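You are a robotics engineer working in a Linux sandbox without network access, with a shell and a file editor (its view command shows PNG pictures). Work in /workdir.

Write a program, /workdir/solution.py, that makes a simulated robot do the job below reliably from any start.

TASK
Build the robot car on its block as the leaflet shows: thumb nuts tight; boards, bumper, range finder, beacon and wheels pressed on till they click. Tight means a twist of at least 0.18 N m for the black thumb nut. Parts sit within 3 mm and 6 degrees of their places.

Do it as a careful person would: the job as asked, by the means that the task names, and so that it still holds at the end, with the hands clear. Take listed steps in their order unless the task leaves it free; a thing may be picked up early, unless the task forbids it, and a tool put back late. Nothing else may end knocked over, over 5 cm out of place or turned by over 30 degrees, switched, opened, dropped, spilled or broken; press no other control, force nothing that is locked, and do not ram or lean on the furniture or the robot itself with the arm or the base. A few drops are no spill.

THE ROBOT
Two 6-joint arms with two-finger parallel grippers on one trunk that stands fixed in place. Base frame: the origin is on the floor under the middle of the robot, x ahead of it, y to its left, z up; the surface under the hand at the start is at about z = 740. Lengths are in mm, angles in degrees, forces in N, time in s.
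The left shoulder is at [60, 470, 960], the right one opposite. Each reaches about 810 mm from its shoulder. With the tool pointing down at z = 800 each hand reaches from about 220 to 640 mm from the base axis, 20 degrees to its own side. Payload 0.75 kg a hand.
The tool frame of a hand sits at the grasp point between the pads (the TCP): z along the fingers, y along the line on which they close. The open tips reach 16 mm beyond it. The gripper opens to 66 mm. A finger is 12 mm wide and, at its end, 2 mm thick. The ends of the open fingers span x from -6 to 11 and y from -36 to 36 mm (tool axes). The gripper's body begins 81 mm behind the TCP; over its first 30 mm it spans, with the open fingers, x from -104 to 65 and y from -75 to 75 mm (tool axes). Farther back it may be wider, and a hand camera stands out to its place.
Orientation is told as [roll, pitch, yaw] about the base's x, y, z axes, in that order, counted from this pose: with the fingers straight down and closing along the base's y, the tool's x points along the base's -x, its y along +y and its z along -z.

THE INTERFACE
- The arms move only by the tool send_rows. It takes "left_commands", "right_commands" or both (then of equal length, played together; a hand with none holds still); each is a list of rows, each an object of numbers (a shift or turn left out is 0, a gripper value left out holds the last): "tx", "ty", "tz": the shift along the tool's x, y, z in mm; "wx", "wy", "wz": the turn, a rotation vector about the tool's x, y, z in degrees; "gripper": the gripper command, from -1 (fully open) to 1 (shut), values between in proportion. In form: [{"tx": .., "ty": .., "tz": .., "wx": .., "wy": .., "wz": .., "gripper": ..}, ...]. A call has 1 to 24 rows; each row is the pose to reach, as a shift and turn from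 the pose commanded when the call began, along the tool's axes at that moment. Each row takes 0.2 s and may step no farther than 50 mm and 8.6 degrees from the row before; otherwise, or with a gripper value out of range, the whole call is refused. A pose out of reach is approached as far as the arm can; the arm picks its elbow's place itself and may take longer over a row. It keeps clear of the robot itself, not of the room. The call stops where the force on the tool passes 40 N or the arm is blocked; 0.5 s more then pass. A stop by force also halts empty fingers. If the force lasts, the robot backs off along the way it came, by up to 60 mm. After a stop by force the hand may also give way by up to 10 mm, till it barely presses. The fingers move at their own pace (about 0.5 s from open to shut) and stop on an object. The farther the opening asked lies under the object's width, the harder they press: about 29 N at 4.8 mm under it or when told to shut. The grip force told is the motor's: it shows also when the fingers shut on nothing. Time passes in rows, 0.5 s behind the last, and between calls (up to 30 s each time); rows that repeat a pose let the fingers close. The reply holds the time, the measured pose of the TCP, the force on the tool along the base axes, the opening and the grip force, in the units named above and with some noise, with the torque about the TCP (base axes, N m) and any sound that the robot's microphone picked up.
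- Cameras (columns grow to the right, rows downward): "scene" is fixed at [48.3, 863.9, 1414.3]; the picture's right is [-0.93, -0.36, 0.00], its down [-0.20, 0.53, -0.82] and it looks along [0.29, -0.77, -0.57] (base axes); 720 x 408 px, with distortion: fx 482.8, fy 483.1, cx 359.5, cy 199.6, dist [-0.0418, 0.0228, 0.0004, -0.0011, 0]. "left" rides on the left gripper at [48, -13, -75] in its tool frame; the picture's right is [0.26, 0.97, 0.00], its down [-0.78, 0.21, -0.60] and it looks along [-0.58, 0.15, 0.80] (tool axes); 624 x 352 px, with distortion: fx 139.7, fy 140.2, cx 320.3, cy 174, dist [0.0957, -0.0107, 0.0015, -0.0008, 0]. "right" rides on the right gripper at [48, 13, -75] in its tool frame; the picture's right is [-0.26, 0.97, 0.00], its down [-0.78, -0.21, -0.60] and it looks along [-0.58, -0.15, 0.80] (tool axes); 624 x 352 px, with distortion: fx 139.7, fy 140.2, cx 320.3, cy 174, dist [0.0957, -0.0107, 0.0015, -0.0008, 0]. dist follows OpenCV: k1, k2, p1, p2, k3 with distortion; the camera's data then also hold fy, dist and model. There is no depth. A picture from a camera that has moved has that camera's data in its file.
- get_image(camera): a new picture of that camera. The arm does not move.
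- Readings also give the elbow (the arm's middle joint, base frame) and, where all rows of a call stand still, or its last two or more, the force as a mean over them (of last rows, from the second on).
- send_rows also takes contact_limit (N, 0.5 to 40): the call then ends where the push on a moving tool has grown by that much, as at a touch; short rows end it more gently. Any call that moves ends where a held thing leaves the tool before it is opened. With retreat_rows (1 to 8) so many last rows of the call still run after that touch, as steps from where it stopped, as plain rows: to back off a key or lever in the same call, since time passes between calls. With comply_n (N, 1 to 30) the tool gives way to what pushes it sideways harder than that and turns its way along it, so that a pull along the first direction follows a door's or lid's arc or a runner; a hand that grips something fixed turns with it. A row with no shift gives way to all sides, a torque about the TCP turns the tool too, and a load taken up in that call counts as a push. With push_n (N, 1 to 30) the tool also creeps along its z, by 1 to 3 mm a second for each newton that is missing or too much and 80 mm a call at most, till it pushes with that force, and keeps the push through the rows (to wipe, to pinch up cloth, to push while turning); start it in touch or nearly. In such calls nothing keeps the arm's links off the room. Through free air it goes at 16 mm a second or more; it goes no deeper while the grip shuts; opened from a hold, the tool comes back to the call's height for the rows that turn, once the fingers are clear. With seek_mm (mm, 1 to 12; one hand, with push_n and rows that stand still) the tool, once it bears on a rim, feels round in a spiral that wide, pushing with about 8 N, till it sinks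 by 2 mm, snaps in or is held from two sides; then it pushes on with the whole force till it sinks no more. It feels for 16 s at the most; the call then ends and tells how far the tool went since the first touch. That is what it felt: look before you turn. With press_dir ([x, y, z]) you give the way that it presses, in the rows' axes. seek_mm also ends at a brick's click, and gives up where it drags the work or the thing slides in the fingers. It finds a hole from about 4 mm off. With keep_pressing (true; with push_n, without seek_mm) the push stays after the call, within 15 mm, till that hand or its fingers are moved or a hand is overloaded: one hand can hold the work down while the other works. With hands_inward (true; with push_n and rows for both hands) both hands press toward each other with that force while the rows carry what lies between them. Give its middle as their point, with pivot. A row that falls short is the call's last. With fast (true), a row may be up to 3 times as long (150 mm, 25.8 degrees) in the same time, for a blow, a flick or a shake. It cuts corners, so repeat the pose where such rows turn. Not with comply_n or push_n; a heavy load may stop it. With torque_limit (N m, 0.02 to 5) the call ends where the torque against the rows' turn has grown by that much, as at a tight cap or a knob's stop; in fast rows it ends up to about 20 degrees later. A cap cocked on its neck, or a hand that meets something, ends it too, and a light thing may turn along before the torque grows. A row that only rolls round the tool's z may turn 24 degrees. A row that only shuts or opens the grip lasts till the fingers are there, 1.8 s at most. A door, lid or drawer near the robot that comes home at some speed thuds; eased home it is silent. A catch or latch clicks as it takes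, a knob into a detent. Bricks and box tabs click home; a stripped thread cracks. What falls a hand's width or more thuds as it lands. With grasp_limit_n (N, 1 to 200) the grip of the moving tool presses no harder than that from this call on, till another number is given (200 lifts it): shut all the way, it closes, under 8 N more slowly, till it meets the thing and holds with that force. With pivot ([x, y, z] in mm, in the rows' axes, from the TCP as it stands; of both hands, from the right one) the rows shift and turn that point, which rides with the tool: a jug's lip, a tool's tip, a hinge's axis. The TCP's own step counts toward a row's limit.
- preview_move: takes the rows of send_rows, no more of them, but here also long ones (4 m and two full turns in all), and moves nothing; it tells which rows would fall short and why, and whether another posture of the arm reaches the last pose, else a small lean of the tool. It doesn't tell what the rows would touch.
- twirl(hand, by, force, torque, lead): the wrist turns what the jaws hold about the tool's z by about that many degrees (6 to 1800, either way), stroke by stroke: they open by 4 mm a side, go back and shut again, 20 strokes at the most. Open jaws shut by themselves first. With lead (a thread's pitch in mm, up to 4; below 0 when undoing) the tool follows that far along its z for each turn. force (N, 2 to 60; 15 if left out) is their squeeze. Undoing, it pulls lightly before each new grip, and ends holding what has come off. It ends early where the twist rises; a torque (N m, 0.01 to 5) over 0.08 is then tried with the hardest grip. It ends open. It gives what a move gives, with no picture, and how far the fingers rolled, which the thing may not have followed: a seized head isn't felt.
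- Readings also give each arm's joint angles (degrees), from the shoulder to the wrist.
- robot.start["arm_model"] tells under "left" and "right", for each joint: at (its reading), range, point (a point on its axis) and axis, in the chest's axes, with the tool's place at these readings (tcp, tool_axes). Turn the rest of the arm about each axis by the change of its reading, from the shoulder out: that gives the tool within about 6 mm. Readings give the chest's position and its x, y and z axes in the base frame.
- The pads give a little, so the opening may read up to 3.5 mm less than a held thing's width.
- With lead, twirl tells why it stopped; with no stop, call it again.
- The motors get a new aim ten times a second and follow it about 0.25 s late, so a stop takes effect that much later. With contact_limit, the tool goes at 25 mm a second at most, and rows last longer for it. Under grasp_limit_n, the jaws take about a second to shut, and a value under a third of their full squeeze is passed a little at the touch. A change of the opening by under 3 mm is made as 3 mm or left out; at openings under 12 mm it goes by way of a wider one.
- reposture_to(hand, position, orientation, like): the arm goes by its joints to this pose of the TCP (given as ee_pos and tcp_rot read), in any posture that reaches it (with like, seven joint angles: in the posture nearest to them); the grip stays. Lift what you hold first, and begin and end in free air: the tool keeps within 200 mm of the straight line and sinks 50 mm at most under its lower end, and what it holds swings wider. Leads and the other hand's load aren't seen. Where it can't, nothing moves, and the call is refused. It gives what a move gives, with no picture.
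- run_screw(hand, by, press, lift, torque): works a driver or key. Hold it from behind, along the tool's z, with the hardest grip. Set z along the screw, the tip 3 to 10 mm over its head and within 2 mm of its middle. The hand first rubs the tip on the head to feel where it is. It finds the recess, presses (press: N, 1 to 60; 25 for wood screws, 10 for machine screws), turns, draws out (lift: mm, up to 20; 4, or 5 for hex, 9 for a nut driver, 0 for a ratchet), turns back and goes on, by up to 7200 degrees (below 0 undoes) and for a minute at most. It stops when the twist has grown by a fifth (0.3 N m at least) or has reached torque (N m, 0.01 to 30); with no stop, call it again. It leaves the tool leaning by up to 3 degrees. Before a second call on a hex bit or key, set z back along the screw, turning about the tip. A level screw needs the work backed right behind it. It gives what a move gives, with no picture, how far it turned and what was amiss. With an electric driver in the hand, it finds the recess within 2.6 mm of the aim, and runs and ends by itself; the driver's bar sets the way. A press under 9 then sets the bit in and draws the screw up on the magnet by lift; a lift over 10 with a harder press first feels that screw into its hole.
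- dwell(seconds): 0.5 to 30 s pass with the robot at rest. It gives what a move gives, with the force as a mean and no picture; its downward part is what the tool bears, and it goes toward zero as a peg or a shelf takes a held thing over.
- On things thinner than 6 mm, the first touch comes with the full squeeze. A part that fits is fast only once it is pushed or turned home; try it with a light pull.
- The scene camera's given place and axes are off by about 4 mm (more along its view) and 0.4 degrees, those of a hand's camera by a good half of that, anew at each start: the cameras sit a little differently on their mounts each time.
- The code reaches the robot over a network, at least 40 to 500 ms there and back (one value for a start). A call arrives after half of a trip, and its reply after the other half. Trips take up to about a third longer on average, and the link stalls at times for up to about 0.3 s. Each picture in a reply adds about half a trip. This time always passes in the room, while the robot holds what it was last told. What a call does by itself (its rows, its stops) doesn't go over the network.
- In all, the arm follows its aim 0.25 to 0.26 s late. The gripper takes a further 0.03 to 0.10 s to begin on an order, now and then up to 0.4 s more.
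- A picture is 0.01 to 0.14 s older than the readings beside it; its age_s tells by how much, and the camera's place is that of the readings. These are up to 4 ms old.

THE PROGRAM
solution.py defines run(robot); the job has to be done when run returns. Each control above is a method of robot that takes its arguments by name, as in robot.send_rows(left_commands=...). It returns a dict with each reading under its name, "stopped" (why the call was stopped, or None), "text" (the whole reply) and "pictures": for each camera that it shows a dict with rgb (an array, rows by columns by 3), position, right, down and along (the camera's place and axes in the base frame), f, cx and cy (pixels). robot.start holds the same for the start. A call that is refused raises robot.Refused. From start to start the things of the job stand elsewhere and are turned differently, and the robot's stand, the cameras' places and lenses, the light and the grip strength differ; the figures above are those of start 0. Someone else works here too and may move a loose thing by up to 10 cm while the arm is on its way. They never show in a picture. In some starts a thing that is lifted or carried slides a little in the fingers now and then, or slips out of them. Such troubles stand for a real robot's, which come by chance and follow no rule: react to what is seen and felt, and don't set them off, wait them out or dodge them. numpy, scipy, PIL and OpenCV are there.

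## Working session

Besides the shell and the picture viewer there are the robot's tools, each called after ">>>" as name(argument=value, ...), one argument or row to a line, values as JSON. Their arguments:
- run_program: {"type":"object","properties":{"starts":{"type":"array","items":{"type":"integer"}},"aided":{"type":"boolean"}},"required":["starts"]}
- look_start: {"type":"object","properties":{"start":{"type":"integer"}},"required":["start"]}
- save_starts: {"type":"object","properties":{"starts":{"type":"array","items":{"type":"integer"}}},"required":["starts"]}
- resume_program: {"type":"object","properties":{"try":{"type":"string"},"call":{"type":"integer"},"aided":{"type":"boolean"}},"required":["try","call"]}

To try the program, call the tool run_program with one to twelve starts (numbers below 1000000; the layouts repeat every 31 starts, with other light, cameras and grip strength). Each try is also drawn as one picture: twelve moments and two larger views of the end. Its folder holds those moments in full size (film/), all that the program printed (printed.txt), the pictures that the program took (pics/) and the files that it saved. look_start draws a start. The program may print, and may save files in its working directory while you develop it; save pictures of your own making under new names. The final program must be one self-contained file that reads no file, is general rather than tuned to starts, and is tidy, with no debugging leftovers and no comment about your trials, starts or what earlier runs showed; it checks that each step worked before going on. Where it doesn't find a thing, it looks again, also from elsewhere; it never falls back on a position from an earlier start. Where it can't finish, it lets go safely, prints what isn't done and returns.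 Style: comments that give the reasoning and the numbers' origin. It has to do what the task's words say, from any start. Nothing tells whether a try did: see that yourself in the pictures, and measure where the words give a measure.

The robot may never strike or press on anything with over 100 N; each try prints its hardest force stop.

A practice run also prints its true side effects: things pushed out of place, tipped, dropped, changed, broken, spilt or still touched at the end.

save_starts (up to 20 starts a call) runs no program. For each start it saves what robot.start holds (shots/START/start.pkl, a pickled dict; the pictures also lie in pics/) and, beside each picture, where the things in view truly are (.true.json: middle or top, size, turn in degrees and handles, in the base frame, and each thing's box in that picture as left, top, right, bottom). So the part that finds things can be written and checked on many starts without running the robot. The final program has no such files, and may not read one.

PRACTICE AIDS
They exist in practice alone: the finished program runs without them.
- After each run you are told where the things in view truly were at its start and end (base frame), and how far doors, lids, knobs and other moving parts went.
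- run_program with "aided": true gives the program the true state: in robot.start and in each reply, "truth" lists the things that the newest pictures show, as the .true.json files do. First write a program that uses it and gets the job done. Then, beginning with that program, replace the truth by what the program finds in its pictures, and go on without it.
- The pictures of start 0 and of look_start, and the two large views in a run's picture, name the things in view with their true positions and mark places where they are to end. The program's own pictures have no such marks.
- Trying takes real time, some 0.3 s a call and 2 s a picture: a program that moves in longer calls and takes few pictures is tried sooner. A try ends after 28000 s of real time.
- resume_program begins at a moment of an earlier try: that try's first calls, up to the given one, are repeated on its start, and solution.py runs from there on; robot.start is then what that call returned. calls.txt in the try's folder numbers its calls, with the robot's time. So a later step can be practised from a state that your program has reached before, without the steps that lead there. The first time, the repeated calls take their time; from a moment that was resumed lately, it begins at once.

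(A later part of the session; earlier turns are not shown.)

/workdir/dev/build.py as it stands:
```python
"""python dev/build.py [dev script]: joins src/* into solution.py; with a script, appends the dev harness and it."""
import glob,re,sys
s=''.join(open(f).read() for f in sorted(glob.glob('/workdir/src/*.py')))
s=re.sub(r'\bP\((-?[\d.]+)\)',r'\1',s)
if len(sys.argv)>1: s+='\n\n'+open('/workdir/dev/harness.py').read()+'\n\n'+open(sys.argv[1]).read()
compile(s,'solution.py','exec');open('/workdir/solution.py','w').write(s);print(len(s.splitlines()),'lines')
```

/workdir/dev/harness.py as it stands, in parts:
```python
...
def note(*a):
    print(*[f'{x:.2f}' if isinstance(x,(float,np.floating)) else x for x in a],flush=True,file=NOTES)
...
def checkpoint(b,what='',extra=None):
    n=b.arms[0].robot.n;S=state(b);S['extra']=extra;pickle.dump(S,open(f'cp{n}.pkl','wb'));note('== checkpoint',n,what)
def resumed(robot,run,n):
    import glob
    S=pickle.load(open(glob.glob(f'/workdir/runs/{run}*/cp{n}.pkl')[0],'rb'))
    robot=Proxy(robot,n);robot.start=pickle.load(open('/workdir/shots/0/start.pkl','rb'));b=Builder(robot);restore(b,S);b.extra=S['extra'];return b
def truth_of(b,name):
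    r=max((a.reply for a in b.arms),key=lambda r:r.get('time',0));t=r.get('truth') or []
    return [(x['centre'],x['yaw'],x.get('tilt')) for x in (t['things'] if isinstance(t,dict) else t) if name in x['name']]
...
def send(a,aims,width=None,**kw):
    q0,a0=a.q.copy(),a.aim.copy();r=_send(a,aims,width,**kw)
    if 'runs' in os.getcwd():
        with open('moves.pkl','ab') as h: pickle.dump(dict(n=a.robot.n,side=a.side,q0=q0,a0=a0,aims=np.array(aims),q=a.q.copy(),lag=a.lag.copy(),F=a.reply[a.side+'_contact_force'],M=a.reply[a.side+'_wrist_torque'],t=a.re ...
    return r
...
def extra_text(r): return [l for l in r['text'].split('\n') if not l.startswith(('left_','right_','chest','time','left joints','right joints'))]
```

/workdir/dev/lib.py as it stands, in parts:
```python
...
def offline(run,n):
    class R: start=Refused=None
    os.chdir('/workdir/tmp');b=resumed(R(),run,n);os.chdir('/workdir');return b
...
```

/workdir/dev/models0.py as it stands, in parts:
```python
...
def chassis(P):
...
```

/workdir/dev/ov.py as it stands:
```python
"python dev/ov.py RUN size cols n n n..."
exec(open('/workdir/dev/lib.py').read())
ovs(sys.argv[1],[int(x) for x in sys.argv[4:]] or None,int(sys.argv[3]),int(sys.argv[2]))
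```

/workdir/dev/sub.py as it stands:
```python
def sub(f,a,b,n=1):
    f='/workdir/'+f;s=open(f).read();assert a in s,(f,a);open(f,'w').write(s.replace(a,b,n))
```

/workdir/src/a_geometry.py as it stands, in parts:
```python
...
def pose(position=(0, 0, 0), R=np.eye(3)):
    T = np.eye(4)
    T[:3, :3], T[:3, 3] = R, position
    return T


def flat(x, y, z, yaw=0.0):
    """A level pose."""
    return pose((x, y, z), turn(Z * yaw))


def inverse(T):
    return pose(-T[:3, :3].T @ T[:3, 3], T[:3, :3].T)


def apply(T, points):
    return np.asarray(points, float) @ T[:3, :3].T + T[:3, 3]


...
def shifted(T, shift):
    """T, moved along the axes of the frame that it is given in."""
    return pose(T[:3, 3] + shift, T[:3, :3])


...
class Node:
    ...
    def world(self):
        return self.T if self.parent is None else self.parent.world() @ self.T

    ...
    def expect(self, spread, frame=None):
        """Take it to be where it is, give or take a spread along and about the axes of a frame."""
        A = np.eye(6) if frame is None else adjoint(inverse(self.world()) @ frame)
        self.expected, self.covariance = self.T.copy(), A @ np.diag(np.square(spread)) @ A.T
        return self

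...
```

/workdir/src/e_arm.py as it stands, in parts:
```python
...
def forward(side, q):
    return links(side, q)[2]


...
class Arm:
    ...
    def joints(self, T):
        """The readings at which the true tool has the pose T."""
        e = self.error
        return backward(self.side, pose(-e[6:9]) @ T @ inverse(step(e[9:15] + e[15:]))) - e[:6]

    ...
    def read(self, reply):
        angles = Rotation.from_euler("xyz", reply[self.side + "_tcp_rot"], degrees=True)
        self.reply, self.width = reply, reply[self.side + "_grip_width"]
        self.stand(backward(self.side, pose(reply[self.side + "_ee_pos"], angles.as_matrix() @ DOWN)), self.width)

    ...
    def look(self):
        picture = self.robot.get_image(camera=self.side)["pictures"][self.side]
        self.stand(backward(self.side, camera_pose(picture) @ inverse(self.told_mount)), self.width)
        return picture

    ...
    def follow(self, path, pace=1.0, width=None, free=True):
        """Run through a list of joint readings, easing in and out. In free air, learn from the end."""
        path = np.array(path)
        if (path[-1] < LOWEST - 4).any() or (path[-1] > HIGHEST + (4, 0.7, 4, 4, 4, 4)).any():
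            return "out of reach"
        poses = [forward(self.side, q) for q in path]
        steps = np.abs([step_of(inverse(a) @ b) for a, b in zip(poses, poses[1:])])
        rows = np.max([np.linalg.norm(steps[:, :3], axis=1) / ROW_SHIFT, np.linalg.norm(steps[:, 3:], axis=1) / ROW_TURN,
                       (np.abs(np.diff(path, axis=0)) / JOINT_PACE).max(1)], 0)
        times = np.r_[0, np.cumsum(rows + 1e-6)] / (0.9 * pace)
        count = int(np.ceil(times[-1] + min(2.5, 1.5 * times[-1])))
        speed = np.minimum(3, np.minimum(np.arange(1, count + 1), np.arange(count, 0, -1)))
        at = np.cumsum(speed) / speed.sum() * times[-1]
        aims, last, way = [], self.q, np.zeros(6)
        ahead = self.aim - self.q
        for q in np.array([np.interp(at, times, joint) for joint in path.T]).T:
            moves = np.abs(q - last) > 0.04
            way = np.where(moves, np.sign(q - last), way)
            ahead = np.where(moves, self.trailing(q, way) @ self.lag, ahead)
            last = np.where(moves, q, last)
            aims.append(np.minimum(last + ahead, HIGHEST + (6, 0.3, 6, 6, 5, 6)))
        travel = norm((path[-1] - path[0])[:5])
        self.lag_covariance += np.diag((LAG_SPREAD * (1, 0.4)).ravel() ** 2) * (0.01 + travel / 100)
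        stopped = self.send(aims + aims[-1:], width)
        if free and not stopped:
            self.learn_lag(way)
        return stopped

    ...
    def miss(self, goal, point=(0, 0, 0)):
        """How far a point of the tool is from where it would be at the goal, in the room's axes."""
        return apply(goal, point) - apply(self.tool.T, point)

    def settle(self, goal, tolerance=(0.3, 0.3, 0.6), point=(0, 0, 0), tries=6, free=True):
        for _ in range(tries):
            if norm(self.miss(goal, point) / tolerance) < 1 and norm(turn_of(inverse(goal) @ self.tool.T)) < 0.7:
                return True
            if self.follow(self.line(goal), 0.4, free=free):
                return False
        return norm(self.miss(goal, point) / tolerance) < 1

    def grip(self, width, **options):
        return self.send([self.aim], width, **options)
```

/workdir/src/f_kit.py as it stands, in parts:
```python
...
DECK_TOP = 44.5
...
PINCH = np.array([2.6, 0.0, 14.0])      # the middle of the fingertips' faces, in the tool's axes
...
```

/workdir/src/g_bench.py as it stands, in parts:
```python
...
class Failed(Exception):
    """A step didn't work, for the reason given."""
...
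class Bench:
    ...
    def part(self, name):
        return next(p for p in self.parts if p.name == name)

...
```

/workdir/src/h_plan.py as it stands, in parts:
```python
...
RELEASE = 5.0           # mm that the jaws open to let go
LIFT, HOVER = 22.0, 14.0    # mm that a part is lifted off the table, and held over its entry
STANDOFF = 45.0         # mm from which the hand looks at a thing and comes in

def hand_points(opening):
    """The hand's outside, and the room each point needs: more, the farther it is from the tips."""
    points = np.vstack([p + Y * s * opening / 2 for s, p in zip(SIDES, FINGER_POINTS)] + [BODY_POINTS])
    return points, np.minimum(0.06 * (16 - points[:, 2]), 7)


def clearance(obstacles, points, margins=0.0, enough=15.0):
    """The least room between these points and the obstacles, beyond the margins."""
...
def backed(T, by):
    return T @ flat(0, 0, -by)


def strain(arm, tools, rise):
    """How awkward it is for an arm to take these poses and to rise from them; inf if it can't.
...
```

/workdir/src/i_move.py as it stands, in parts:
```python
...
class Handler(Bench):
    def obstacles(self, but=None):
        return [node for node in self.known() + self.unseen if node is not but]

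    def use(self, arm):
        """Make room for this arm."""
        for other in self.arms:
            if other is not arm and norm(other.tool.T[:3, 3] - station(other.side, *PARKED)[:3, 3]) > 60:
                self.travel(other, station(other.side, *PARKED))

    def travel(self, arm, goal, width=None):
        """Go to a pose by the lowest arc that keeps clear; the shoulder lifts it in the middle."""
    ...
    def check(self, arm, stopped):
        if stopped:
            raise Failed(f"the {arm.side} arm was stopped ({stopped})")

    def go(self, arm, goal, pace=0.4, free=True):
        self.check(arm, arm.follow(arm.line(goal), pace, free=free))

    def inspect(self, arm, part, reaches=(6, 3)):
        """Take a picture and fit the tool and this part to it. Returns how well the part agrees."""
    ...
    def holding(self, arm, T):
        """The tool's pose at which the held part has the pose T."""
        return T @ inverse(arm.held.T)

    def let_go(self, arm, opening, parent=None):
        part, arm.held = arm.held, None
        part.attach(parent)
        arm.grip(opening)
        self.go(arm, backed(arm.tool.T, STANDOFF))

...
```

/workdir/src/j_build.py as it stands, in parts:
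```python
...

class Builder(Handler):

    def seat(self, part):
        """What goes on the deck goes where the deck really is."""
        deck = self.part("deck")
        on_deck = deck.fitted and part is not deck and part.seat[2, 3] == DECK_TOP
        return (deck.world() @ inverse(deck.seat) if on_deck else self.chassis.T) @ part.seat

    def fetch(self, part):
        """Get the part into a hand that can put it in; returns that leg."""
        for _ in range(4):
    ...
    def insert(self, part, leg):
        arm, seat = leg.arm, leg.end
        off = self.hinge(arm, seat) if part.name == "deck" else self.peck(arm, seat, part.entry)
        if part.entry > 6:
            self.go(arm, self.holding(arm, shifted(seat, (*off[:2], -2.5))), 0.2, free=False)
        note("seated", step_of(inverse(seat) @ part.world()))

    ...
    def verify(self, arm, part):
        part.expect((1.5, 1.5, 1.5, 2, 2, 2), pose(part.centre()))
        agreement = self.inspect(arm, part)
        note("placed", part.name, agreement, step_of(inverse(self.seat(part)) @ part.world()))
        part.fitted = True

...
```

```bash
cd /workdir && cat runs/031_start0/notes.txt; python dev/ov.py 031 260 4
```

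```text
leg front nut right 7.83 False lean [0, 0] [ 2.6  0.  10. ]
  #282 see 0.88/60 deck 0.67 tool [0.2 -0.8 -0.1 0.0 -0.0 0.0] part [-0.1 0.1 -0.0 0.0 0.0 -0.2]
  #284 see 0.85/73 block 0.37 tool [0.1 -0.2 -0.3 0.0 0.0 0.0] part [0.1 0.2 -0.1 0.0 0.0 -0.0]
gripping front nut [-0.35 -0.84 -0.47]
width 24.60 25.40
  #293 see 0.77/72 chass 0.29 tool [0.0 -0.0 0.0 -0.0 0.0 0.0] part [0.1 0.1 -0.1 -0.0 0.1 0.0]
  #295 see 0.65/72 block 0.48 tool [0.3 0.2 -0.2 0.0 0.0 0.1] part [-0.1 -0.0 -0.2 -0.0 -0.5 -0.0]
  #299 see 0.73/64 block 0.40 tool [-0.0 0.1 -0.0 0.0 0.0 -0.0] part [0.9 -0.1 -0.0 0.0 -0.0 -0.4]
leg front nut left 4.31 True lean [0, 0] [-2.6  0.  10. ]
  #302 see 0.88/58 bumpe 0.20 tool [-0.4 -0.5 -0.6 -0.1 0.0 -0.1] part [0.4 -0.3 -0.0 0.0 -0.0 1.6]
  #304 see 0.83/76 block 0.59 tool [0.0 0.0 0.2 0.1 -0.0 -0.0] part [-0.2 -0.1 -0.1 -0.0 -0.0 0.0]
gripping front nut [ 0.09 -0.21  0.39]
width 24.20 25.40
  #309 see 0.74/74 block 0.58 tool [-0.1 -0.2 0.2 0.0 0.0 -0.0] part [0.3 0.0 -0.2 0.0 0.4 0.0]
  #312 see 0.69/76 deck 0.68 tool [0.4 0.3 -0.6 0.1 -0.1 -0.1] part [0.1 0.1 -0.2 -0.0 0.5 0.0]
  #314 see 0.70/75 deck 0.67 tool [0.2 -0.0 -0.0 -0.0 -0.0 -0.0] part [0.0 0.0 -0.0 -0.0 0.1 0.0]
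[-0.3  -0.7  16.04  0.14  0.03  0.23] [ -49.55   50.89   46.18    3.34   82.26 -144.29]
== checkpoint 314 nut above
12 [-0.24 -0.31 14.61 -0.09  0.14  0.03] [14.7, -17.4, -0.7] []
9 [ 0.8   0.21  6.71  0.09 -0.15 -0.23] [-3.6, 4.0, 2.2] []
6 [ 0.92  0.23  5.13  0.19 -0.25 -0.23] [4.3, -5.3, 8.4] []
3 [ 0.91  0.13  5.12  0.19 -0.25 -0.23] [3.1, -2.6, 8.9] []
  #319 see 0.58/71 deck 0.63 tool [-0.2 0.1 -0.1 -0.0 -0.0 -0.0] part [-0.0 0.0 -0.0 -0.0 0.1 0.0]
[ 0.54 -0.46  5.41  0.31 -0.2  -0.23] [([437.0, 50.0, 841.0], -174.0, 0), ([498.0, -39.0, 747.0], 72.0, 0)]
0 None [  0.13  -0.58   4.67   0.44   0.05 -49.98] [-0.17 -2.02 -0.29 -0.03 -0.03  0.22] [-0.26, -0.41, 0.02] []
1 None [ -0.3   -0.95   4.08   1.37   0.11 -99.65] [-0.05 -0.32 -0.29  0.01 -0.15  0.46] [-0.12, -0.33, 0.02] []
2 None [  -0.75   -0.7     3.84    1.9     0.14 -149.79] [-0.07 -0.27  0.07  0.2  -0.34  0.3 ] [-0.21, -0.26, 0.05] []
3 None [ -0.94  -0.28   3.5   -2.03   0.09 160.03] [-0.23 -0.29  0.07  0.08 -0.28  0.2 ] [0.23, 0.01, 0.06] []
4 None [ -0.68   0.18   3.31  -1.36   0.09 110.29] [-0.23 -0.34  0.12  0.1  -0.29  0.46] [0.3, 0.12, 0.09] []
5 None [-0.2   0.19  3.21 -0.72  0.08 60.04] [-0.22 -0.38  0.18  0.08 -0.33  0.22] [0.39, 0.17, 0.04] []
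  #326 see 0.49/72 deck 0.61 tool [-0.9 -0.1 -0.7 0.0 -0.0 0.1] part [0.1 0.0 0.0 -0.0 0.1 -0.0]
[ 0.26 -0.23  4.44 -0.6   0.05 59.98] [([438.0, 49.0, 840.0], -114.0, 0), ([498.0, -39.0, 747.0], 72.0, 0)]
== checkpoint 326 nut turned
```

```bash
cd /workdir && cat > tmp/x6.py <<'E'
def run(robot):
    b=resumed(robot,'031',326);part=b.part('front nut');side,seat=b.extra;arm=[a for a in b.arms if a.side==side][0]
    R=np.array([0,0,0,0,0,1.]);tight=False
    def info(): return (arm.aim-arm.q)[5],arm.reply[arm.side+'_wrist_torque'][2],[t for t in extra_text(arm.reply) if 'allow' not in t]
    z=part.world()[2,3]-seat[2,3];hold=b.holding(arm,np.eye(4))
    for s in range(8):
        arm.grip(34);z=max(z-.8,0)
        q=arm.joints(shifted(seat,Z*z)@hold);q[5]=-150
        arm.follow([arm.q,q],1);arm.look();b.inspect(arm,b.part('deck'),(3,))
        r=arm.robot.get_image(camera=side);arm.reply=dict(arm.reply,truth=r.get('truth'));note(s,truth_of(b,'nut')[0])
        arm.grip(0);q=arm.q.copy()
        for k in range(6):
            st=arm.send([arm.aim+R*d for d in np.linspace(5,50,10)],torque_limit=.15)
            if st or k==5: note(' ',k,st,arm.q[5],*info())
            if st: tight=True;break
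        if tight: break
    checkpoint(b,'snug',(side,seat))
    q0=arm.q.copy();a0=arm.aim.copy()
    for d in (1,2,3,4,6,8,10,13,16,20,25,30,40,50,60,80,100):
        st=arm.send(list(np.linspace(arm.aim,a0+R*d,3)[1:])+[a0+R*d]*2);r=arm.robot.get_image(camera=side);arm.reply=dict(arm.reply,truth=r.get('truth'));note(d,st,arm.q[5]-q0[5],*info(),truth_of(b,'nut')[0])
        if st or arm.q[5]>160: break
E
python dev/build.py tmp/x6.py
```

```text
1803 lines
```

>>> resume_program(
  try="031_start0",
  call=326,
  aided=true,
)

```text
start 0: the program crashed; ended at 707 s after 2 calls; force stops 0; side effects: none; picture: runs/032_start0/film.png
truly, at the start (base frame, mm): drive motor middle [639.0, 153.0, 751.0], turned 177.0 degrees; drive motor middle [642.0, -96.0, 751.0], turned 15.0 degrees; motor clamp middle [462.0, 391.0, 749.0], turned 33.0 degrees; cell pack middle [495.0, 210.0, 755.0], turned -124.0 degrees; short spacer middle [257.0, 252.0, 746.0], turned 70.0 degrees; long spacer middle [313.0, 29.0, 760.0], turned 120.0 degrees; car deck middle [513.0, -357.0, 771.0], turned -94.0 degrees; purple battery middle [457.0, 310.0, 763.0], turned -150.0 degrees; kit wheel middle [622.0, 246.0, 773.0], turned 86.0 degrees; kit wheel middle [579.0, -195.0, 773.0], turned 79.0 degrees; driver board middle [492.0, 471.0, 755.0], turned -84.0 degrees; bumper middle [604.0, 332.0, 750.0], turned 68.0 degrees; black thumb nut middle [251.0, -74.0, 747.0], turned -42.0 degrees; black thumb nut middle [498.0, -39.0, 747.0], turned 72.0 degrees; kit breadboard middle [478.0, -126.0, 745.0], turned -87.0 degrees; controller board middle [468.0, -232.0, 750.0], turned -30.0 degrees
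truly, at the end (base frame, mm): drive motor middle [570.0, 95.0, 795.0], turned 125.0 degrees; drive motor middle [570.0, 4.0, 795.0], turned 67.0 degrees; motor clamp middle [587.0, 50.0, 809.0], turned -89.0 degrees; cell pack middle [517.0, 50.0, 799.0], turned 90.0 degrees; long spacer middle [437.0, 50.0, 804.0], turned 129.0 degrees; car deck middle [512.0, 50.0, 835.0], turned -90.0 degrees; purple battery middle [457.0, 310.0, 763.0], turned -150.0 degrees; kit wheel middle [622.0, 246.0, 773.0], turned 86.0 degrees; kit wheel middle [579.0, -195.0, 773.0], turned 79.0 degrees; driver board middle [472.0, 49.0, 799.0], turned -90.0 degrees; bumper middle [409.0, 49.0, 794.0], turned -91.0 degrees; black thumb nut middle [438.0, 49.0, 840.0], turned -114.0 degrees; black thumb nut middle [498.0, -39.0, 747.0], turned 72.0 degrees; kit breadboard middle [478.0, -126.0, 745.0], turned -87.0 degrees; controller board middle [468.0, -232.0, 750.0], turned -30.0 degrees; range finder middle [261.0, -158.0, 749.0], turned 88.0 degrees
Traceback (most recent call last):
  File "solution.py", line 1791, in run
    arm.follow([arm.q,q],1);arm.look();b.inspect(arm,b.part('deck'),(3,))
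    ~~~~~~~~~~^^^^^^^^^^^^^
  File "solution.py", line 983, in follow
    stopped = self.send(aims + aims[-1:], width)
  File "solution.py", line 1769, in send
    q0,a0=a.q.copy(),a.aim.copy();r=_send(a,aims,width,**kw)
                                    ~~~~~^^^^^^^^^^^^^^^^^^^
  File "solution.py", line 950, in send
    self.read(self.robot.send_rows(**{self.side + "_commands": rows}, **options))
              ~~~~~~~~~~~~~~~~~~~~^^^^^^^^^^^^^^^^^^^^^^^^^^^^^^^^^^^^^^^^^^^^^^
  File "solution.py", line 1712, in call
    r=getattr(s.robot,name)(**kw);s.n+=1
Refused: row 3 steps farther than a row can; nothing moved
```

```bash
cd /workdir && grep -v ' see ' runs/032_start0/notes.txt
```

```text
(no output)
```

```bash
cd /workdir && sed -i 's/arm.follow(\[arm.q,q\],1);arm.look();/arm.follow(np.linspace(arm.q,q,12),1);/' tmp/x6.py && sed -i 's/np.linspace(arm.aim,a0+R\*d,3)\[1:\]/np.linspace(arm.aim,a0+R*d,5)[1:]/' tmp/x6.py && python dev/build.py tmp/x6.py
```

```text
1803 lines
```

>>> resume_program(
  try="031_start0",
  call=326,
  aided=true,
)

```text
start 0: the program ran to its end; ended at 988 s after 115 calls; force stops 0; side effects: kc nut0 is still touched; picture: runs/033_start0/film.png
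truly, at the start (base frame, mm): drive motor middle [639.0, 153.0, 751.0], turned 177.0 degrees; drive motor middle [642.0, -96.0, 751.0], turned 15.0 degrees; motor clamp middle [462.0, 391.0, 749.0], turned 33.0 degrees; cell pack middle [495.0, 210.0, 755.0], turned -124.0 degrees; short spacer middle [257.0, 252.0, 746.0], turned 70.0 degrees; long spacer middle [313.0, 29.0, 760.0], turned 120.0 degrees; car deck middle [513.0, -357.0, 771.0], turned -94.0 degrees; purple battery middle [457.0, 310.0, 763.0], turned -150.0 degrees; kit wheel middle [622.0, 246.0, 773.0], turned 86.0 degrees; kit wheel middle [579.0, -195.0, 773.0], turned 79.0 degrees; driver board middle [492.0, 471.0, 755.0], turned -84.0 degrees; bumper middle [604.0, 332.0, 750.0], turned 68.0 degrees; black thumb nut middle [251.0, -74.0, 747.0], turned -42.0 degrees; black thumb nut middle [498.0, -39.0, 747.0], turned 72.0 degrees; kit breadboard middle [478.0, -126.0, 745.0], turned -87.0 degrees; controller board middle [468.0, -232.0, 750.0], turned -30.0 degrees
truly, at the end (base frame, mm): drive motor middle [570.0, 94.0, 795.0], turned 166.0 degrees; drive motor middle [570.0, 4.0, 795.0], turned 23.0 degrees; motor clamp middle [588.0, 49.0, 810.0], turned -90.0 degrees; cell pack middle [518.0, 49.0, 799.0], turned 90.0 degrees; long spacer middle [438.0, 50.0, 804.0], turned 129.0 degrees; car deck middle [512.0, 49.0, 835.0], turned -90.0 degrees; purple battery middle [457.0, 310.0, 763.0], turned -150.0 degrees; kit wheel middle [622.0, 246.0, 773.0], turned 86.0 degrees; driver board middle [472.0, 49.0, 799.0], turned -90.0 degrees; bumper middle [409.0, 49.0, 794.0], turned -91.0 degrees; black thumb nut middle [438.0, 49.0, 835.0], turned 121.0 degrees; black thumb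 nut middle [498.0, -39.0, 747.0], turned 72.0 degrees; kit breadboard middle [478.0, -126.0, 745.0], turned -87.0 degrees; controller board middle [468.0, -232.0, 750.0], turned -30.0 degrees; range finder middle [261.0, -158.0, 749.0], turned 88.0 degrees; beacon middle [395.0, -111.0, 749.0], turned 169.0 degrees
```

```bash
cd /workdir && grep -v ' see ' runs/033_start0/notes.txt
```

```text
0 ([438.0, 49.0, 840.0], -114.0, 0)
  5 None 149.36 0.43 0.06 []
1 ([437.0, 49.0, 840.0], -49.0, 0)
  5 None 149.75 0.01 0.05 []
2 ([437.0, 51.0, 841.0], 12.0, 1)
  5 None 149.06 0.71 0.07 []
3 ([437.0, 50.0, 838.0], 73.0, 0)
  5 None 149.63 0.16 0.00 []
4 ([437.0, 50.0, 837.0], 133.0, 0)
  5 None 149.16 0.64 0.05 []
5 ([436.0, 50.0, 836.0], -166.0, 0)
  5 None 149.45 0.35 0.01 []
6 ([437.0, 50.0, 835.0], -105.0, 0)
  2 stopped in row 6 (left hand): the torque grew by the amount asked; the commanded pose is now the measured one -29.79 0.00 -0.22 ['stopped in row 6 (left hand): the torque grew by the amount asked; the commanded pose is now the measured one']
== checkpoint 407 snug
1 None -0.19 1.19 0.02 [] ([438.0, 49.0, 835.0], 137.0, 0)
2 None -0.09 2.09 0.18 [] ([438.0, 49.0, 835.0], 137.0, 0)
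3 None 0.45 2.55 0.23 [] ([437.0, 50.0, 835.0], 136.0, 0)
4 None 1.00 3.00 0.25 [] ([437.0, 50.0, 835.0], 136.0, 0)
6 None 2.12 3.88 0.42 [] ([437.0, 50.0, 835.0], 135.0, 0)
8 None 4.15 3.85 0.46 [] ([437.0, 50.0, 835.0], 134.0, 0)
10 None 6.17 3.83 0.48 [] ([437.0, 50.0, 835.0], 132.0, 0)
13 None 9.29 3.71 0.42 [] ([438.0, 50.0, 835.0], 131.0, 0)
16 None 12.35 3.65 0.41 [] ([438.0, 50.0, 835.0], 130.0, 0)
20 None 17.35 2.65 0.20 [] ([438.0, 49.0, 835.0], 130.0, 0)
25 None 21.90 3.10 0.34 [] ([438.0, 49.0, 835.0], 129.0, 0)
30 None 26.47 3.53 0.34 [] ([438.0, 49.0, 835.0], 129.0, 0)
40 None 36.49 3.51 0.38 [] ([438.0, 49.0, 835.0], 128.0, 0)
50 None 47.09 2.91 0.22 [] ([438.0, 49.0, 835.0], 127.0, 0)
60 None 56.33 3.67 0.38 [] ([438.0, 49.0, 835.0], 127.0, 0)
80 None 77.32 2.68 0.27 [] ([438.0, 49.0, 836.0], 121.0, 1)
100 stopped in row 6 (left hand): the held thing left the tool; the commanded pose is now the measured one 98.85 0.00 0.02 ['stopped in row 6 (left hand): the held thing left the tool; the commanded pose is now the measured one'] ([438.0, 49.0, 835.0], 121.0, 0)
```

```bash
cd /workdir
for r in runs/0*; do [ -f $r/log.txt ] && echo $r $(grep -h grip_force $r/log.txt | awk '$2>8{printf "%s%d\n",substr($1,1,1),$2}' | sort | uniq -c | sort -rn | head -4 | awk '{printf "%s(%s) ",$2,$1}'); done | awk 'NF>1' | tail -14; grep -A22 '^#### 407' runs/033_start0/log.txt | grep -v right_ | cut -c1-150 | head -14
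```

```text
runs/017_start0 l29(14) l28(11)
runs/018_start0 l28(29) l29(26)
runs/019_start0 l29(20) l28(20)
runs/020_start0 l29(12) l28(8)
runs/021_start0 l28(27) l29(26)
runs/023_start0 l29(40) l28(26)
runs/024_start0 l29(53) l28(31)
runs/025_start0 l29(22) l28(17)
runs/026_start0 l29(5) l28(1)
runs/027_start0 l28(4) l29(2) r21(1)
runs/028_start0 r28(3)
runs/029_start0 r28(6) r29(2)
runs/031_start0 l29(9) l28(6) r29(4)
runs/033_start0 l29(40) l28(22) l21(1)
#### 407 send_rows {'left_commands': 10, 'torque_limit': 0.15} 
 time: 937.4
left_ee_pos: [437.2, 43.5, 850.5]
left_tcp_rot: [2.9, -2.0, -20.6]
left_contact_force: [1.1, -0.7, 0.3]
left_wrist_torque: [-0.24, -0.07, -0.22]
left_grip_width: 24.4
left_grip_force: 29.4
left_joint angles: [49.7, 51.7, 0.0, 47.8, -3.6, 80.3, 29.7]
left_elbow: [235.9, 262.1, 1099.0]
left joints allow a turn about the tool's z of: [200.0, -140.0]
chest position: [0.1, 0.1, 960.1]
chest axes: [[1.0, 0.0, 0.0001], [0.0, 1.0, 0.0], [-0.0001, 0.0, 1.0]]
stopped in row 6 (left hand): the torque grew by the amount asked; the commanded pose is now the measured one
```

```bash
cd /workdir && python - <<'E'
exec(open('dev/sub.py').read())
sub('src/e_arm.py','''        aims, last, way = [], self.q, np.zeros(6)
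''','''        aims, last, way = [] if width is None else [self.aim], self.q, np.zeros(6)      # the jaws move first
''')
sub('src/e_arm.py','''    def grip(self, width, **options):
        return self.send([self.aim], width, **options)
''','''    def grip(self, width):
        return self.send([self.aim], width)

    def twist(self):
        """N m with which the tool turns something clockwise about the vertical. Only the last
        joint is asked, which has little friction."""
        along = forward(self.side, self.q)[:3, 2]
        return float(along @ self.reply[self.side + "_wrist_torque"] / along[2])
''')
E
cat >> src/h_plan.py <<'E'


def stroke(arms, nut, obstacles):
    """The hand, the grip and the yaws with which a nut on its stud can be turned farthest at a time.

    A hand that has to lean to reach the nut swings round it on a cone.
    """
    yaws, best = np.arange(0, -720, -4), (0, None)
    turns = np.array([nut.world() @ flat(0, 0, 0, yaw) for yaw in yaws])
    points, margins = hand_points(nut.grips[0].width + NUT_PLAY)
    for grip in nut.grips:
        tools = turns @ grip.T
        if tools[0, 2, 2] > 0 or grip.T[1, 1] < 0:
            continue
        for arm in arms:
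            good = strain(arm, tools, 8) < 3.2
            if good.sum() * 2 <= best[0]:
                continue
            room = [ok and clearance(obstacles, apply(shifted(T, -Z * NUT_TRAVEL), points), margins, 1.0) >= 1
                    for ok, T in zip(good[:90], tools)]
            good &= np.tile(room, 2)
            joined = good[1:] & good[:-1] & (np.abs(np.diff(arm.joints(tools), axis=0)).max(1) < 15)
            ends = np.nonzero(np.diff(np.r_[0, joined, 0]))[0].reshape(-1, 2)
            for first, last in ends:
                best = max(best, (4 * (last - first), (arm, grip, yaws[first:last + 1])), key=lambda b: b[0])
    return best[1]
E
python - <<'E'
exec(open('/workdir/dev/sub.py').read())
sub('src/h_plan.py','''STANDOFF = 45.0 ''','''NUT_PLAY = 6.0          # mm that the jaws open to go back round a nut
NUT_TRAVEL = 6.0        # mm over the deck at which a nut's thread takes; its pitch is 1 mm
STANDOFF = 45.0 ''')
E
cat > tmp/o1.py <<'E'
exec(open('dev/lib.py').read())
b=offline('029',280)
C=b.chassis.T.copy()
for dx in (0,15,55):
  b.chassis.T=shifted(C,X*dx)
  for n in('front nut','rear nut'):
    p=b.part(n);p.T=shifted(b.seat(p),Z*6);t=time.time();r=stroke(b.arms,p,b.obstacles(p))
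    if r is None: print(dx,n,None);continue
    a,g,y=r;print(dx,n,a.side,np.degrees(np.arccos(-g.T[2,2])).round(),y[0],y[-1],a.joints(p.T@flat(0,0,0,y[0])@g.T),a.joints(p.T@flat(0,0,0,y[-1])@g.T),round(time.time()-t,1))
print(b.chassis.T[:3,3]-b.arms[1].error[6:9])
E
python tmp/o1.py
```

```text
0 front nut left 6.0 -244 -572 [ -50.04   56.83   36.61    4.67   90.97 -164.78] [-49.02  56.84  36.59   1.56  90.97 164.23] 0.9
0 rear nut left 42.0 -352 -396 [-49.91  60.69  38.96  42.66  59.9  -69.89] [-40.67  46.09  67.48   9.47  23.57  -8.07] 0.3
15 front nut left 0.0 -244 -572 [ -48.34   52.38   45.04    3.17   81.18 -163.1 ] [-48.53  52.45  44.91   3.26  81.28 164.7 ] 0.8
15 rear nut left 42.0 -356 -396 [-48.27  61.53  37.27  40.73  57.08 -64.27] [-39.66  48.6   62.61   7.55  25.83  -5.49] 0.3
55 front nut left 36.0 -328 -480 [-57.3   59.95  37.71  39.16  81.63 -92.4 ] [-33.9   58.46  40.59 -33.    79.42  92.93] 0.4
55 rear nut left 48.0 -8 -32 [-44.37  60.7   41.9   42.27  41.43 -55.74] [-38.29  53.81  55.52  13.58  22.09 -12.68] 0.1
[562.74  46.73 783.67]
```

```bash
cd /workdir && python - <<'E'
exec(open('/workdir/dev/sub.py').read())
sub('src/h_plan.py','''    for grip in nut.grips:
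        tools = turns @ grip.T
        if tools[0, 2, 2] > 0 or grip.T[1, 1] < 0:
            continue
''','''    for grip in sorted((g for g in nut.grips if g.T[2, 2] < -0.5 and g.T[1, 1] > 0), key=lambda g: g.T[2, 2]):
        tools = turns @ grip.T
''')
sub('src/h_plan.py','''            if good.sum() * 2 <= best[0]:''','''            if min(good.sum() * 2, 300) <= best[0]:''')
sub('src/h_plan.py','''                best = max(best, (4 * (last - first), (arm, grip, yaws[first:last + 1])), key=lambda b: b[0])''',
'''                spare = max(last - first - 75, 0) // 2
                run = yaws[first + spare:last + 1 - spare]
                best = max(best, (min(run[0] - run[-1], 300), (arm, grip, run)), key=lambda b: b[0])''')
sub('src/j_build.py','''

class Builder''','''TIGHT = 0.31            # N m as read: the 0.18 asked, the joint's friction of 0.05 and a margin


class Builder''')
E
cat >> src/j_build.py <<'E'

    def screw(self, nut):
        """Run a nut down stroke by stroke with a grip that slips at about 0.2 N m, then tighten it."""
        seat, way = self.seat(nut), stroke(self.arms, nut, self.obstacles(nut))
        if way is None:
            raise Failed(f"no hand has room to turn the {nut.name}")
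        arm, grip, yaws = way
        opening, turned_by, spin = grip.width + NUT_PLAY, 0, nut.world()[:3, :3]
        height = nut.world()[2, 3] - seat[2, 3]
        note("stroke", arm.side, np.degrees(np.arccos(-grip.T[2, 2])), yaws[0], yaws[-1], height)

        def tools():
            # Aimed a little low, so that the hand never lifts the car by the nut.
            place = pose(self.chassis.T[:3, 3] + (nut.seat[0, 3], 0, DECK_TOP + height - 1), spin)
            return np.array([place @ flat(0, 0, 0, yaw) @ grip.T for yaw in yaws])

        self.use(arm)
        self.travel(arm, backed(tools()[0], STANDOFF), opening)
        for count in itertools.count():
            if count % (1 + 300 // (yaws[0] - yaws[-1])) == 0:
                nut.T = inverse(self.chassis.T) @ shifted(pose(seat[:3, 3], spin), Z * height)
                nut.expect((0.3, 0.3, 0.5, 0.3, 0.3, 0.1))
                self.inspect(arm, nut)
                height = float(np.clip(nut.world()[2, 3] - seat[2, 3], 0, NUT_TRAVEL + 1))
                arm.settle(tools()[0], (1.2, 1.2, 1.5), PINCH, 2)
            path = arm.joints(tools())
            stopped = arm.follow(np.vstack([arm.q, path[1:]]), width=grip.width - 2.6, free=False)
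            note(count, turned_by, stopped, height, arm.width, arm.twist(), (arm.aim - arm.q)[5], arm.miss(tools()[-1], PINCH))
            resists = arm.twist() > 0.13 or stopped or turned_by > 360 * (NUT_TRAVEL + 1)
            turned_by += yaws[0] - yaws[-1]
            height = max(height - (yaws[0] - yaws[-1]) / 360, 0)
            path = arm.joints(tools())
            self.check(arm, arm.follow(np.vstack([arm.q, path[-2::-1]]), width=opening))
            if resists and height < 1.5 and self.tighten(arm, path[:12], opening):
                break
            if turned_by > 720 * NUT_TRAVEL:
                raise Failed(f"the {nut.name} doesn't get tight")
        self.go(arm, backed(arm.tool.T, STANDOFF))

    def tighten(self, arm, path, opening):
        """Turn on with the hardest grip, 2 degrees at a time, till the twist is there."""
        arm.grip(0)
        steps = np.array([np.interp(np.arange(0, len(path) - 0.9, 0.5), range(len(path)), joint) for joint in path.T]).T
        for a, b in zip(steps, steps[1:]):
            stopped = arm.follow([a, b], 0.3, free=False)
            note("  tighten", stopped, arm.twist(), (arm.aim - arm.q)[5], arm.reply[arm.side + "_wrist_torque"])
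            if tight := arm.twist() > TIGHT:
                break
            if stopped:
                break
        arm.follow([b, arm.q], 0.5, free=False)
        arm.grip(opening)
        if not tight:
            self.check(arm, arm.follow(np.linspace(arm.q, path[0], 8)))
        return tight
E
cat > tmp/x6.py <<'E'
def run(robot):
    b=resumed(robot,'029',280)
    for part in b.parts[9:11]:
        leg=b.fetch(part);b.insert(part,leg);b.let_go(leg.arm,leg.grip.width+RELEASE,b.chassis);b.verify(leg.arm,part);checkpoint(b,part.name+' on')
        b.screw(part);checkpoint(b,part.name)
E
python dev/build.py tmp/x6.py
```

```text
1877 lines
```

>>> resume_program(
  try="029_start0",
  call=280,
)

```text
start 0: the program ran to its end; ended at 1459 s after 293 calls; force stops 0; side effects: none; picture: runs/034_start0/film.png
truly, at the start (base frame, mm): drive motor middle [639.0, 153.0, 751.0], turned 177.0 degrees; drive motor middle [642.0, -96.0, 751.0], turned 15.0 degrees; motor clamp middle [462.0, 391.0, 749.0], turned 33.0 degrees; cell pack middle [495.0, 210.0, 755.0], turned -124.0 degrees; short spacer middle [257.0, 252.0, 746.0], turned 70.0 degrees; long spacer middle [313.0, 29.0, 760.0], turned 120.0 degrees; car deck middle [513.0, -357.0, 771.0], turned -94.0 degrees; purple battery middle [457.0, 310.0, 763.0], turned -150.0 degrees; kit wheel middle [622.0, 246.0, 773.0], turned 86.0 degrees; kit wheel middle [579.0, -195.0, 773.0], turned 79.0 degrees; driver board middle [492.0, 471.0, 755.0], turned -84.0 degrees; bumper middle [604.0, 332.0, 750.0], turned 68.0 degrees; black thumb nut middle [251.0, -74.0, 747.0], turned -42.0 degrees; black thumb nut middle [498.0, -39.0, 747.0], turned 72.0 degrees; kit breadboard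 middle [478.0, -126.0, 745.0], turned -87.0 degrees; controller board middle [468.0, -232.0, 750.0], turned -30.0 degrees
truly, at the end (base frame, mm): drive motor middle [569.0, 96.0, 795.0], turned 20.0 degrees; drive motor middle [568.0, 5.0, 795.0], turned 165.0 degrees; motor clamp middle [586.0, 50.0, 809.0], turned -89.0 degrees; cell pack middle [517.0, 50.0, 799.0], turned 90.0 degrees; long spacer middle [436.0, 51.0, 804.0], turned 128.0 degrees; car deck middle [511.0, 50.0, 834.0], turned -90.0 degrees; purple battery middle [457.0, 310.0, 763.0], turned -150.0 degrees; kit wheel middle [622.0, 246.0, 773.0], turned 86.0 degrees; kit wheel middle [579.0, -195.0, 773.0], turned 79.0 degrees; driver board middle [471.0, 50.0, 799.0], turned -90.0 degrees; bumper middle [408.0, 51.0, 794.0], turned -91.0 degrees; black thumb nut middle [587.0, 50.0, 834.0], turned -55.0 degrees; black thumb nut middle [437.0, 50.0, 835.0], turned -12.0 degrees; kit breadboard middle [478.0, -126.0, 745.0], turned -87.0 degrees; controller board middle [468.0, -232.0, 750.0], turned -30.0 degrees; range finder middle [261.0, -158.0, 749.0], turned 88.0 degrees
```

```bash
cd /workdir && cut -c1-130 runs/034_start0/notes.txt | grep -v ' see '
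```

```text
leg front nut right 4.66 True lean [24, 24] [ 0.  0. 10.]
gripping front nut [ 0.75 -0.5   0.29]
width 24.80 25.40
travel right 28 -0.23
peck [0 0] [ 0.62 -0.2   6.11]
seated [-1.83  0.73  5.56  0.02  0.49  0.22]
placed front nut 0.78 [   1.07    1.05    5.16    0.43   -0.1  -107.66]
== checkpoint 299 front nut on
stroke left 0.00 -148 -452 5.16
0 0 None 5.25 25.20 -0.00 0.26 [ 1.03 -0.29  1.86]
1 304 None 4.57 24.80 0.03 0.16 [0.59 0.   1.33]
2 608 None 3.84 24.60 0.03 0.67 [0.35 0.44 0.5 ]
3 912 None 3.05 24.60 0.04 0.26 [0.56 0.29 0.68]
4 1216 None 2.29 24.60 0.04 0.49 [0.83 0.51 1.16]
5 1520 None 1.47 24.60 0.03 0.68 [1.55 0.29 1.14]
6 1824 None 0.60 24.60 0.08 0.57 [1.18 0.81 0.93]
7 2128 None 0.00 25.20 0.14 0.93 [-0.76  0.47  0.88]
  tighten None 0.28 1.83 [0.15, 0.01, 0.29]
  tighten None 0.30 1.95 [0.17, 0.04, 0.31]
  tighten None 0.31 2.22 [0.19, -0.08, 0.32]
  tighten None 0.38 2.05 [0.34, 0.14, 0.4]
== checkpoint 373 front nut
leg rear nut left 5.39 True lean [36, 36] [ 0.  0. 10.]
gripping rear nut [-0.28  0.31 -0.15]
width 25.00 25.40
peck [0 0] [ 1.25 -0.93 12.42]
peck [0 0] [ 0.03 -0.14  7.18]
seated [-0.77  0.22  5.58  0.39  0.01  0.42]
placed rear nut 0.72 [  0.78  -0.04   5.72  -0.06   0.86 156.63]
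== checkpoint 395 rear nut on
stroke left 42.00 -148 -188 5.72
0 0 None 6.01 25.20 -0.20 -0.47 [-0.12  0.84  0.75]
1 40 None 5.90 24.80 -0.22 -0.95 [-0.23  0.63 -0.17]
2 80 None 5.79 24.80 -0.08 -0.10 [-0.21  0.47  0.05]
3 120 None 5.68 25.20 -0.23 -0.17 [ 0.   -0.04  1.56]
4 160 None 5.57 24.60 -0.26 -0.99 [-0.07  0.4   0.32]
5 200 None 5.46 25.20 -0.26 -0.56 [-0.06 -0.1   0.49]
6 240 None 5.35 25.20 -0.13 -0.54 [-0.29  0.89 -0.8 ]
7 280 None 5.24 24.60 -0.23 -0.83 [0.37 0.03 1.11]
8 320 None 5.03 25.20 -0.14 -0.66 [0.46 0.4  0.13]
9 360 None 4.92 25.00 -0.18 -0.64 [0.79 0.1  0.27]
10 400 None 4.81 24.80 -0.14 -0.46 [ 0.3  -0.03 -0.37]
11 440 None 4.70 25.20 -0.24 -0.84 [ 0.24 -0.11  1.11]
12 480 None 4.59 25.00 -0.13 -0.77 [-0.28  0.37 -0.89]
13 520 None 4.48 24.80 -0.22 -0.05 [0.55 0.11 1.05]
14 560 None 4.37 25.20 -0.21 -0.29 [0.18 0.04 0.29]
15 600 None 4.26 24.80 -0.16 -0.73 [0.57 0.08 1.4 ]
16 640 None 4.09 24.80 -0.16 0.03 [ 0.13  0.29 -0.07]
17 680 None 3.97 25.20 -0.24 -0.83 [0.11 0.27 0.21]
18 720 None 3.86 24.60 -0.12 -0.72 [-0.18  0.26 -0.02]
19 760 None 3.75 25.00 -0.22 -0.89 [ 0.31 -0.37  1.11]
20 800 None 3.64 25.20 -0.21 -0.38 [-0.15  0.42 -0.02]
21 840 None 3.53 24.60 -0.17 -0.44 [ 0.26 -0.02  0.68]
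22 880 None 3.42 25.20 -0.22 -0.55 [0.52 0.2  0.15]
23 920 None 3.31 25.00 -0.25 -0.05 [-0.07  0.24 -0.36]
24 960 None 3.21 24.80 -0.22 0.10 [ 0.2   0.33 -0.75]
25 1000 None 3.10 25.20 -0.21 -0.23 [0.88 0.23 0.02]
26 1040 None 2.99 24.80 -0.15 -0.25 [ 0.56  0.23 -0.04]
27 1080 None 2.88 24.80 -0.16 -0.01 [0.67 0.24 0.13]
28 1120 None 2.77 25.20 -0.16 0.01 [ 0.21  0.26 -0.4 ]
29 1160 None 2.66 24.80 -0.16 -0.18 [0.52 0.31 0.07]
30 1200 None 2.55 24.80 -0.24 0.81 [0.22 0.4  0.  ]
31 1240 None 2.43 25.20 -0.16 -0.68 [0.6  0.13 0.98]
32 1280 None 2.33 24.60 -0.17 -0.58 [ 1.37 -0.1   1.07]
33 1320 None 2.22 25.00 -0.16 0.10 [ 1.13 -0.08  0.06]
34 1360 None 2.11 25.20 -0.12 -0.10 [ 0.79 -0.08  0.34]
35 1400 None 2.00 24.60 -0.18 -0.04 [ 0.43  0.38 -0.77]
36 1440 None 1.89 25.20 -0.14 0.14 [0.74 0.14 0.51]
37 1480 None 1.78 25.20 -0.24 -0.56 [1.19 0.01 0.73]
38 1520 None 1.67 24.60 -0.17 0.13 [ 0.15  0.41 -0.01]
39 1560 None 1.55 25.20 -0.09 0.06 [ 0.93 -0.06  0.59]
40 1600 None 1.46 25.00 -0.21 -0.90 [ 0.95 -0.01  0.96]
41 1640 None 1.35 24.60 -0.15 -0.93 [0.74 0.11 0.16]
42 1680 None 1.24 25.20 -0.11 0.11 [ 0.56  0.3  -0.45]
43 1720 None 1.13 25.00 -0.21 0.17 [0.74 0.38 0.14]
44 1760 None 1.02 24.60 -0.20 0.01 [ 0.89 -0.11 -0.07]
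45 1800 None 0.91 25.20 -0.24 -0.34 [ 1.42 -0.18  0.81]
46 1840 None 0.80 24.80 -0.15 0.02 [ 0.25  0.46 -0.19]
47 1880 None 0.68 24.60 -0.12 -1.17 [ 0.9  -0.05  0.07]
48 1920 None 0.59 25.20 -0.18 0.30 [ 0.91  0.28 -0.35]
49 1960 None 0.48 24.80 -0.09 -0.19 [ 0.35  0.14 -0.63]
50 2000 None 0.37 24.80 -0.25 -0.33 [ 1.1  -0.07  0.39]
51 2040 None 0.26 25.20 -0.13 -0.60 [1.1  0.12 0.25]
52 2080 None 0.15 24.80 -0.04 0.31 [ 0.53  0.36 -0.67]
53 2120 None 0.04 24.60 0.16 0.21 [ 1.39 -0.03  0.62]
  tighten None 0.13 0.01 [0.12, 0.27, 0.27]
  tighten None -0.11 -0.15 [0.37, 0.01, 0.25]
  tighten None -0.08 -0.45 [0.34, 0.03, 0.25]
  tighten None -0.14 -0.20 [0.44, 0.02, 0.29]
  tighten None -0.06 -0.37 [0.35, 0.08, 0.27]
  tighten None -0.09 -0.23 [0.35, 0.05, 0.24]
  tighten None -0.09 -0.20 [0.34, 0.05, 0.23]
  tighten None 0.09 0.04 [0.14, -0.04, 0.23]
  tighten None -0.09 -0.33 [0.36, 0.0, 0.25]
  tighten None 0.05 0.38 [0.27, 0.04, 0.29]
  tighten None 0.02 0.60 [0.23, -0.02, 0.24]
  tighten None 0.25 0.42 [0.18, 0.25, 0.35]
  tighten None 0.15 0.26 [0.23, 0.18, 0.3]
  tighten None -0.01 0.32 [0.27, 0.11, 0.2]
  tighten None -0.09 0.70 [0.35, 0.14, 0.17]
  tighten None 0.07 0.36 [0.23, 0.07, 0.24]
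  tighten None 0.01 0.09 [0.24, 0.08, 0.18]
  tighten None 0.01 0.69 [0.12, -0.09, 0.15]
  tighten None -0.04 0.71 [0.21, 0.05, 0.11]
  tighten None -0.04 -0.10 [0.35, 0.14, 0.17]
54 2160 None 0 24.60 -0.01 1.13 [2.01 0.11 0.21]
55 2200 None 0 25.20 -0.11 1.00 [2.22 0.45 0.01]
56 2240 None 0.15 25.20 -0.09 0.63 [2.25 0.16 0.58]
57 2280 None 0.03 25.20 -0.06 0.61 [ 1.29  0.33 -0.3 ]
58 2320 None 0 25.20 -0.11 0.04 [1.84 0.12 0.79]
59 2360 None 0 25.20 0.09 0.60 [ 2.28  0.15 -0.62]
60 2400 None 0 25.20 -0.05 1.30 [1.77 0.71 0.4 ]
61 2440 None 0 25.20 -0.07 0.59 [1.76 0.13 1.48]
62 2480 None 0 25.20 -0.08 0.90 [ 1.63  0.53 -0.22]
63 2520 None 0 25.20 -0.03 0.40 [ 2.39 -0.11 -0.41]
64 2560 None 0.06 25.20 -0.10 0.20 [ 1.34  0.5  -0.2 ]
  tighten None 0.23 0.02 [0.19, 0.26, 0.44]
  tighten None 0.28 0.26 [0.22, 0.23, 0.5]
  tighten None 0.09 0.24 [0.36, -0.09, 0.44]
  tighten None 0.16 1.08 [0.13, -0.2, 0.29]
  tighten None 0.32 0.98 [0.2, 0.25, 0.5]
== checkpoint 573 rear nut
```

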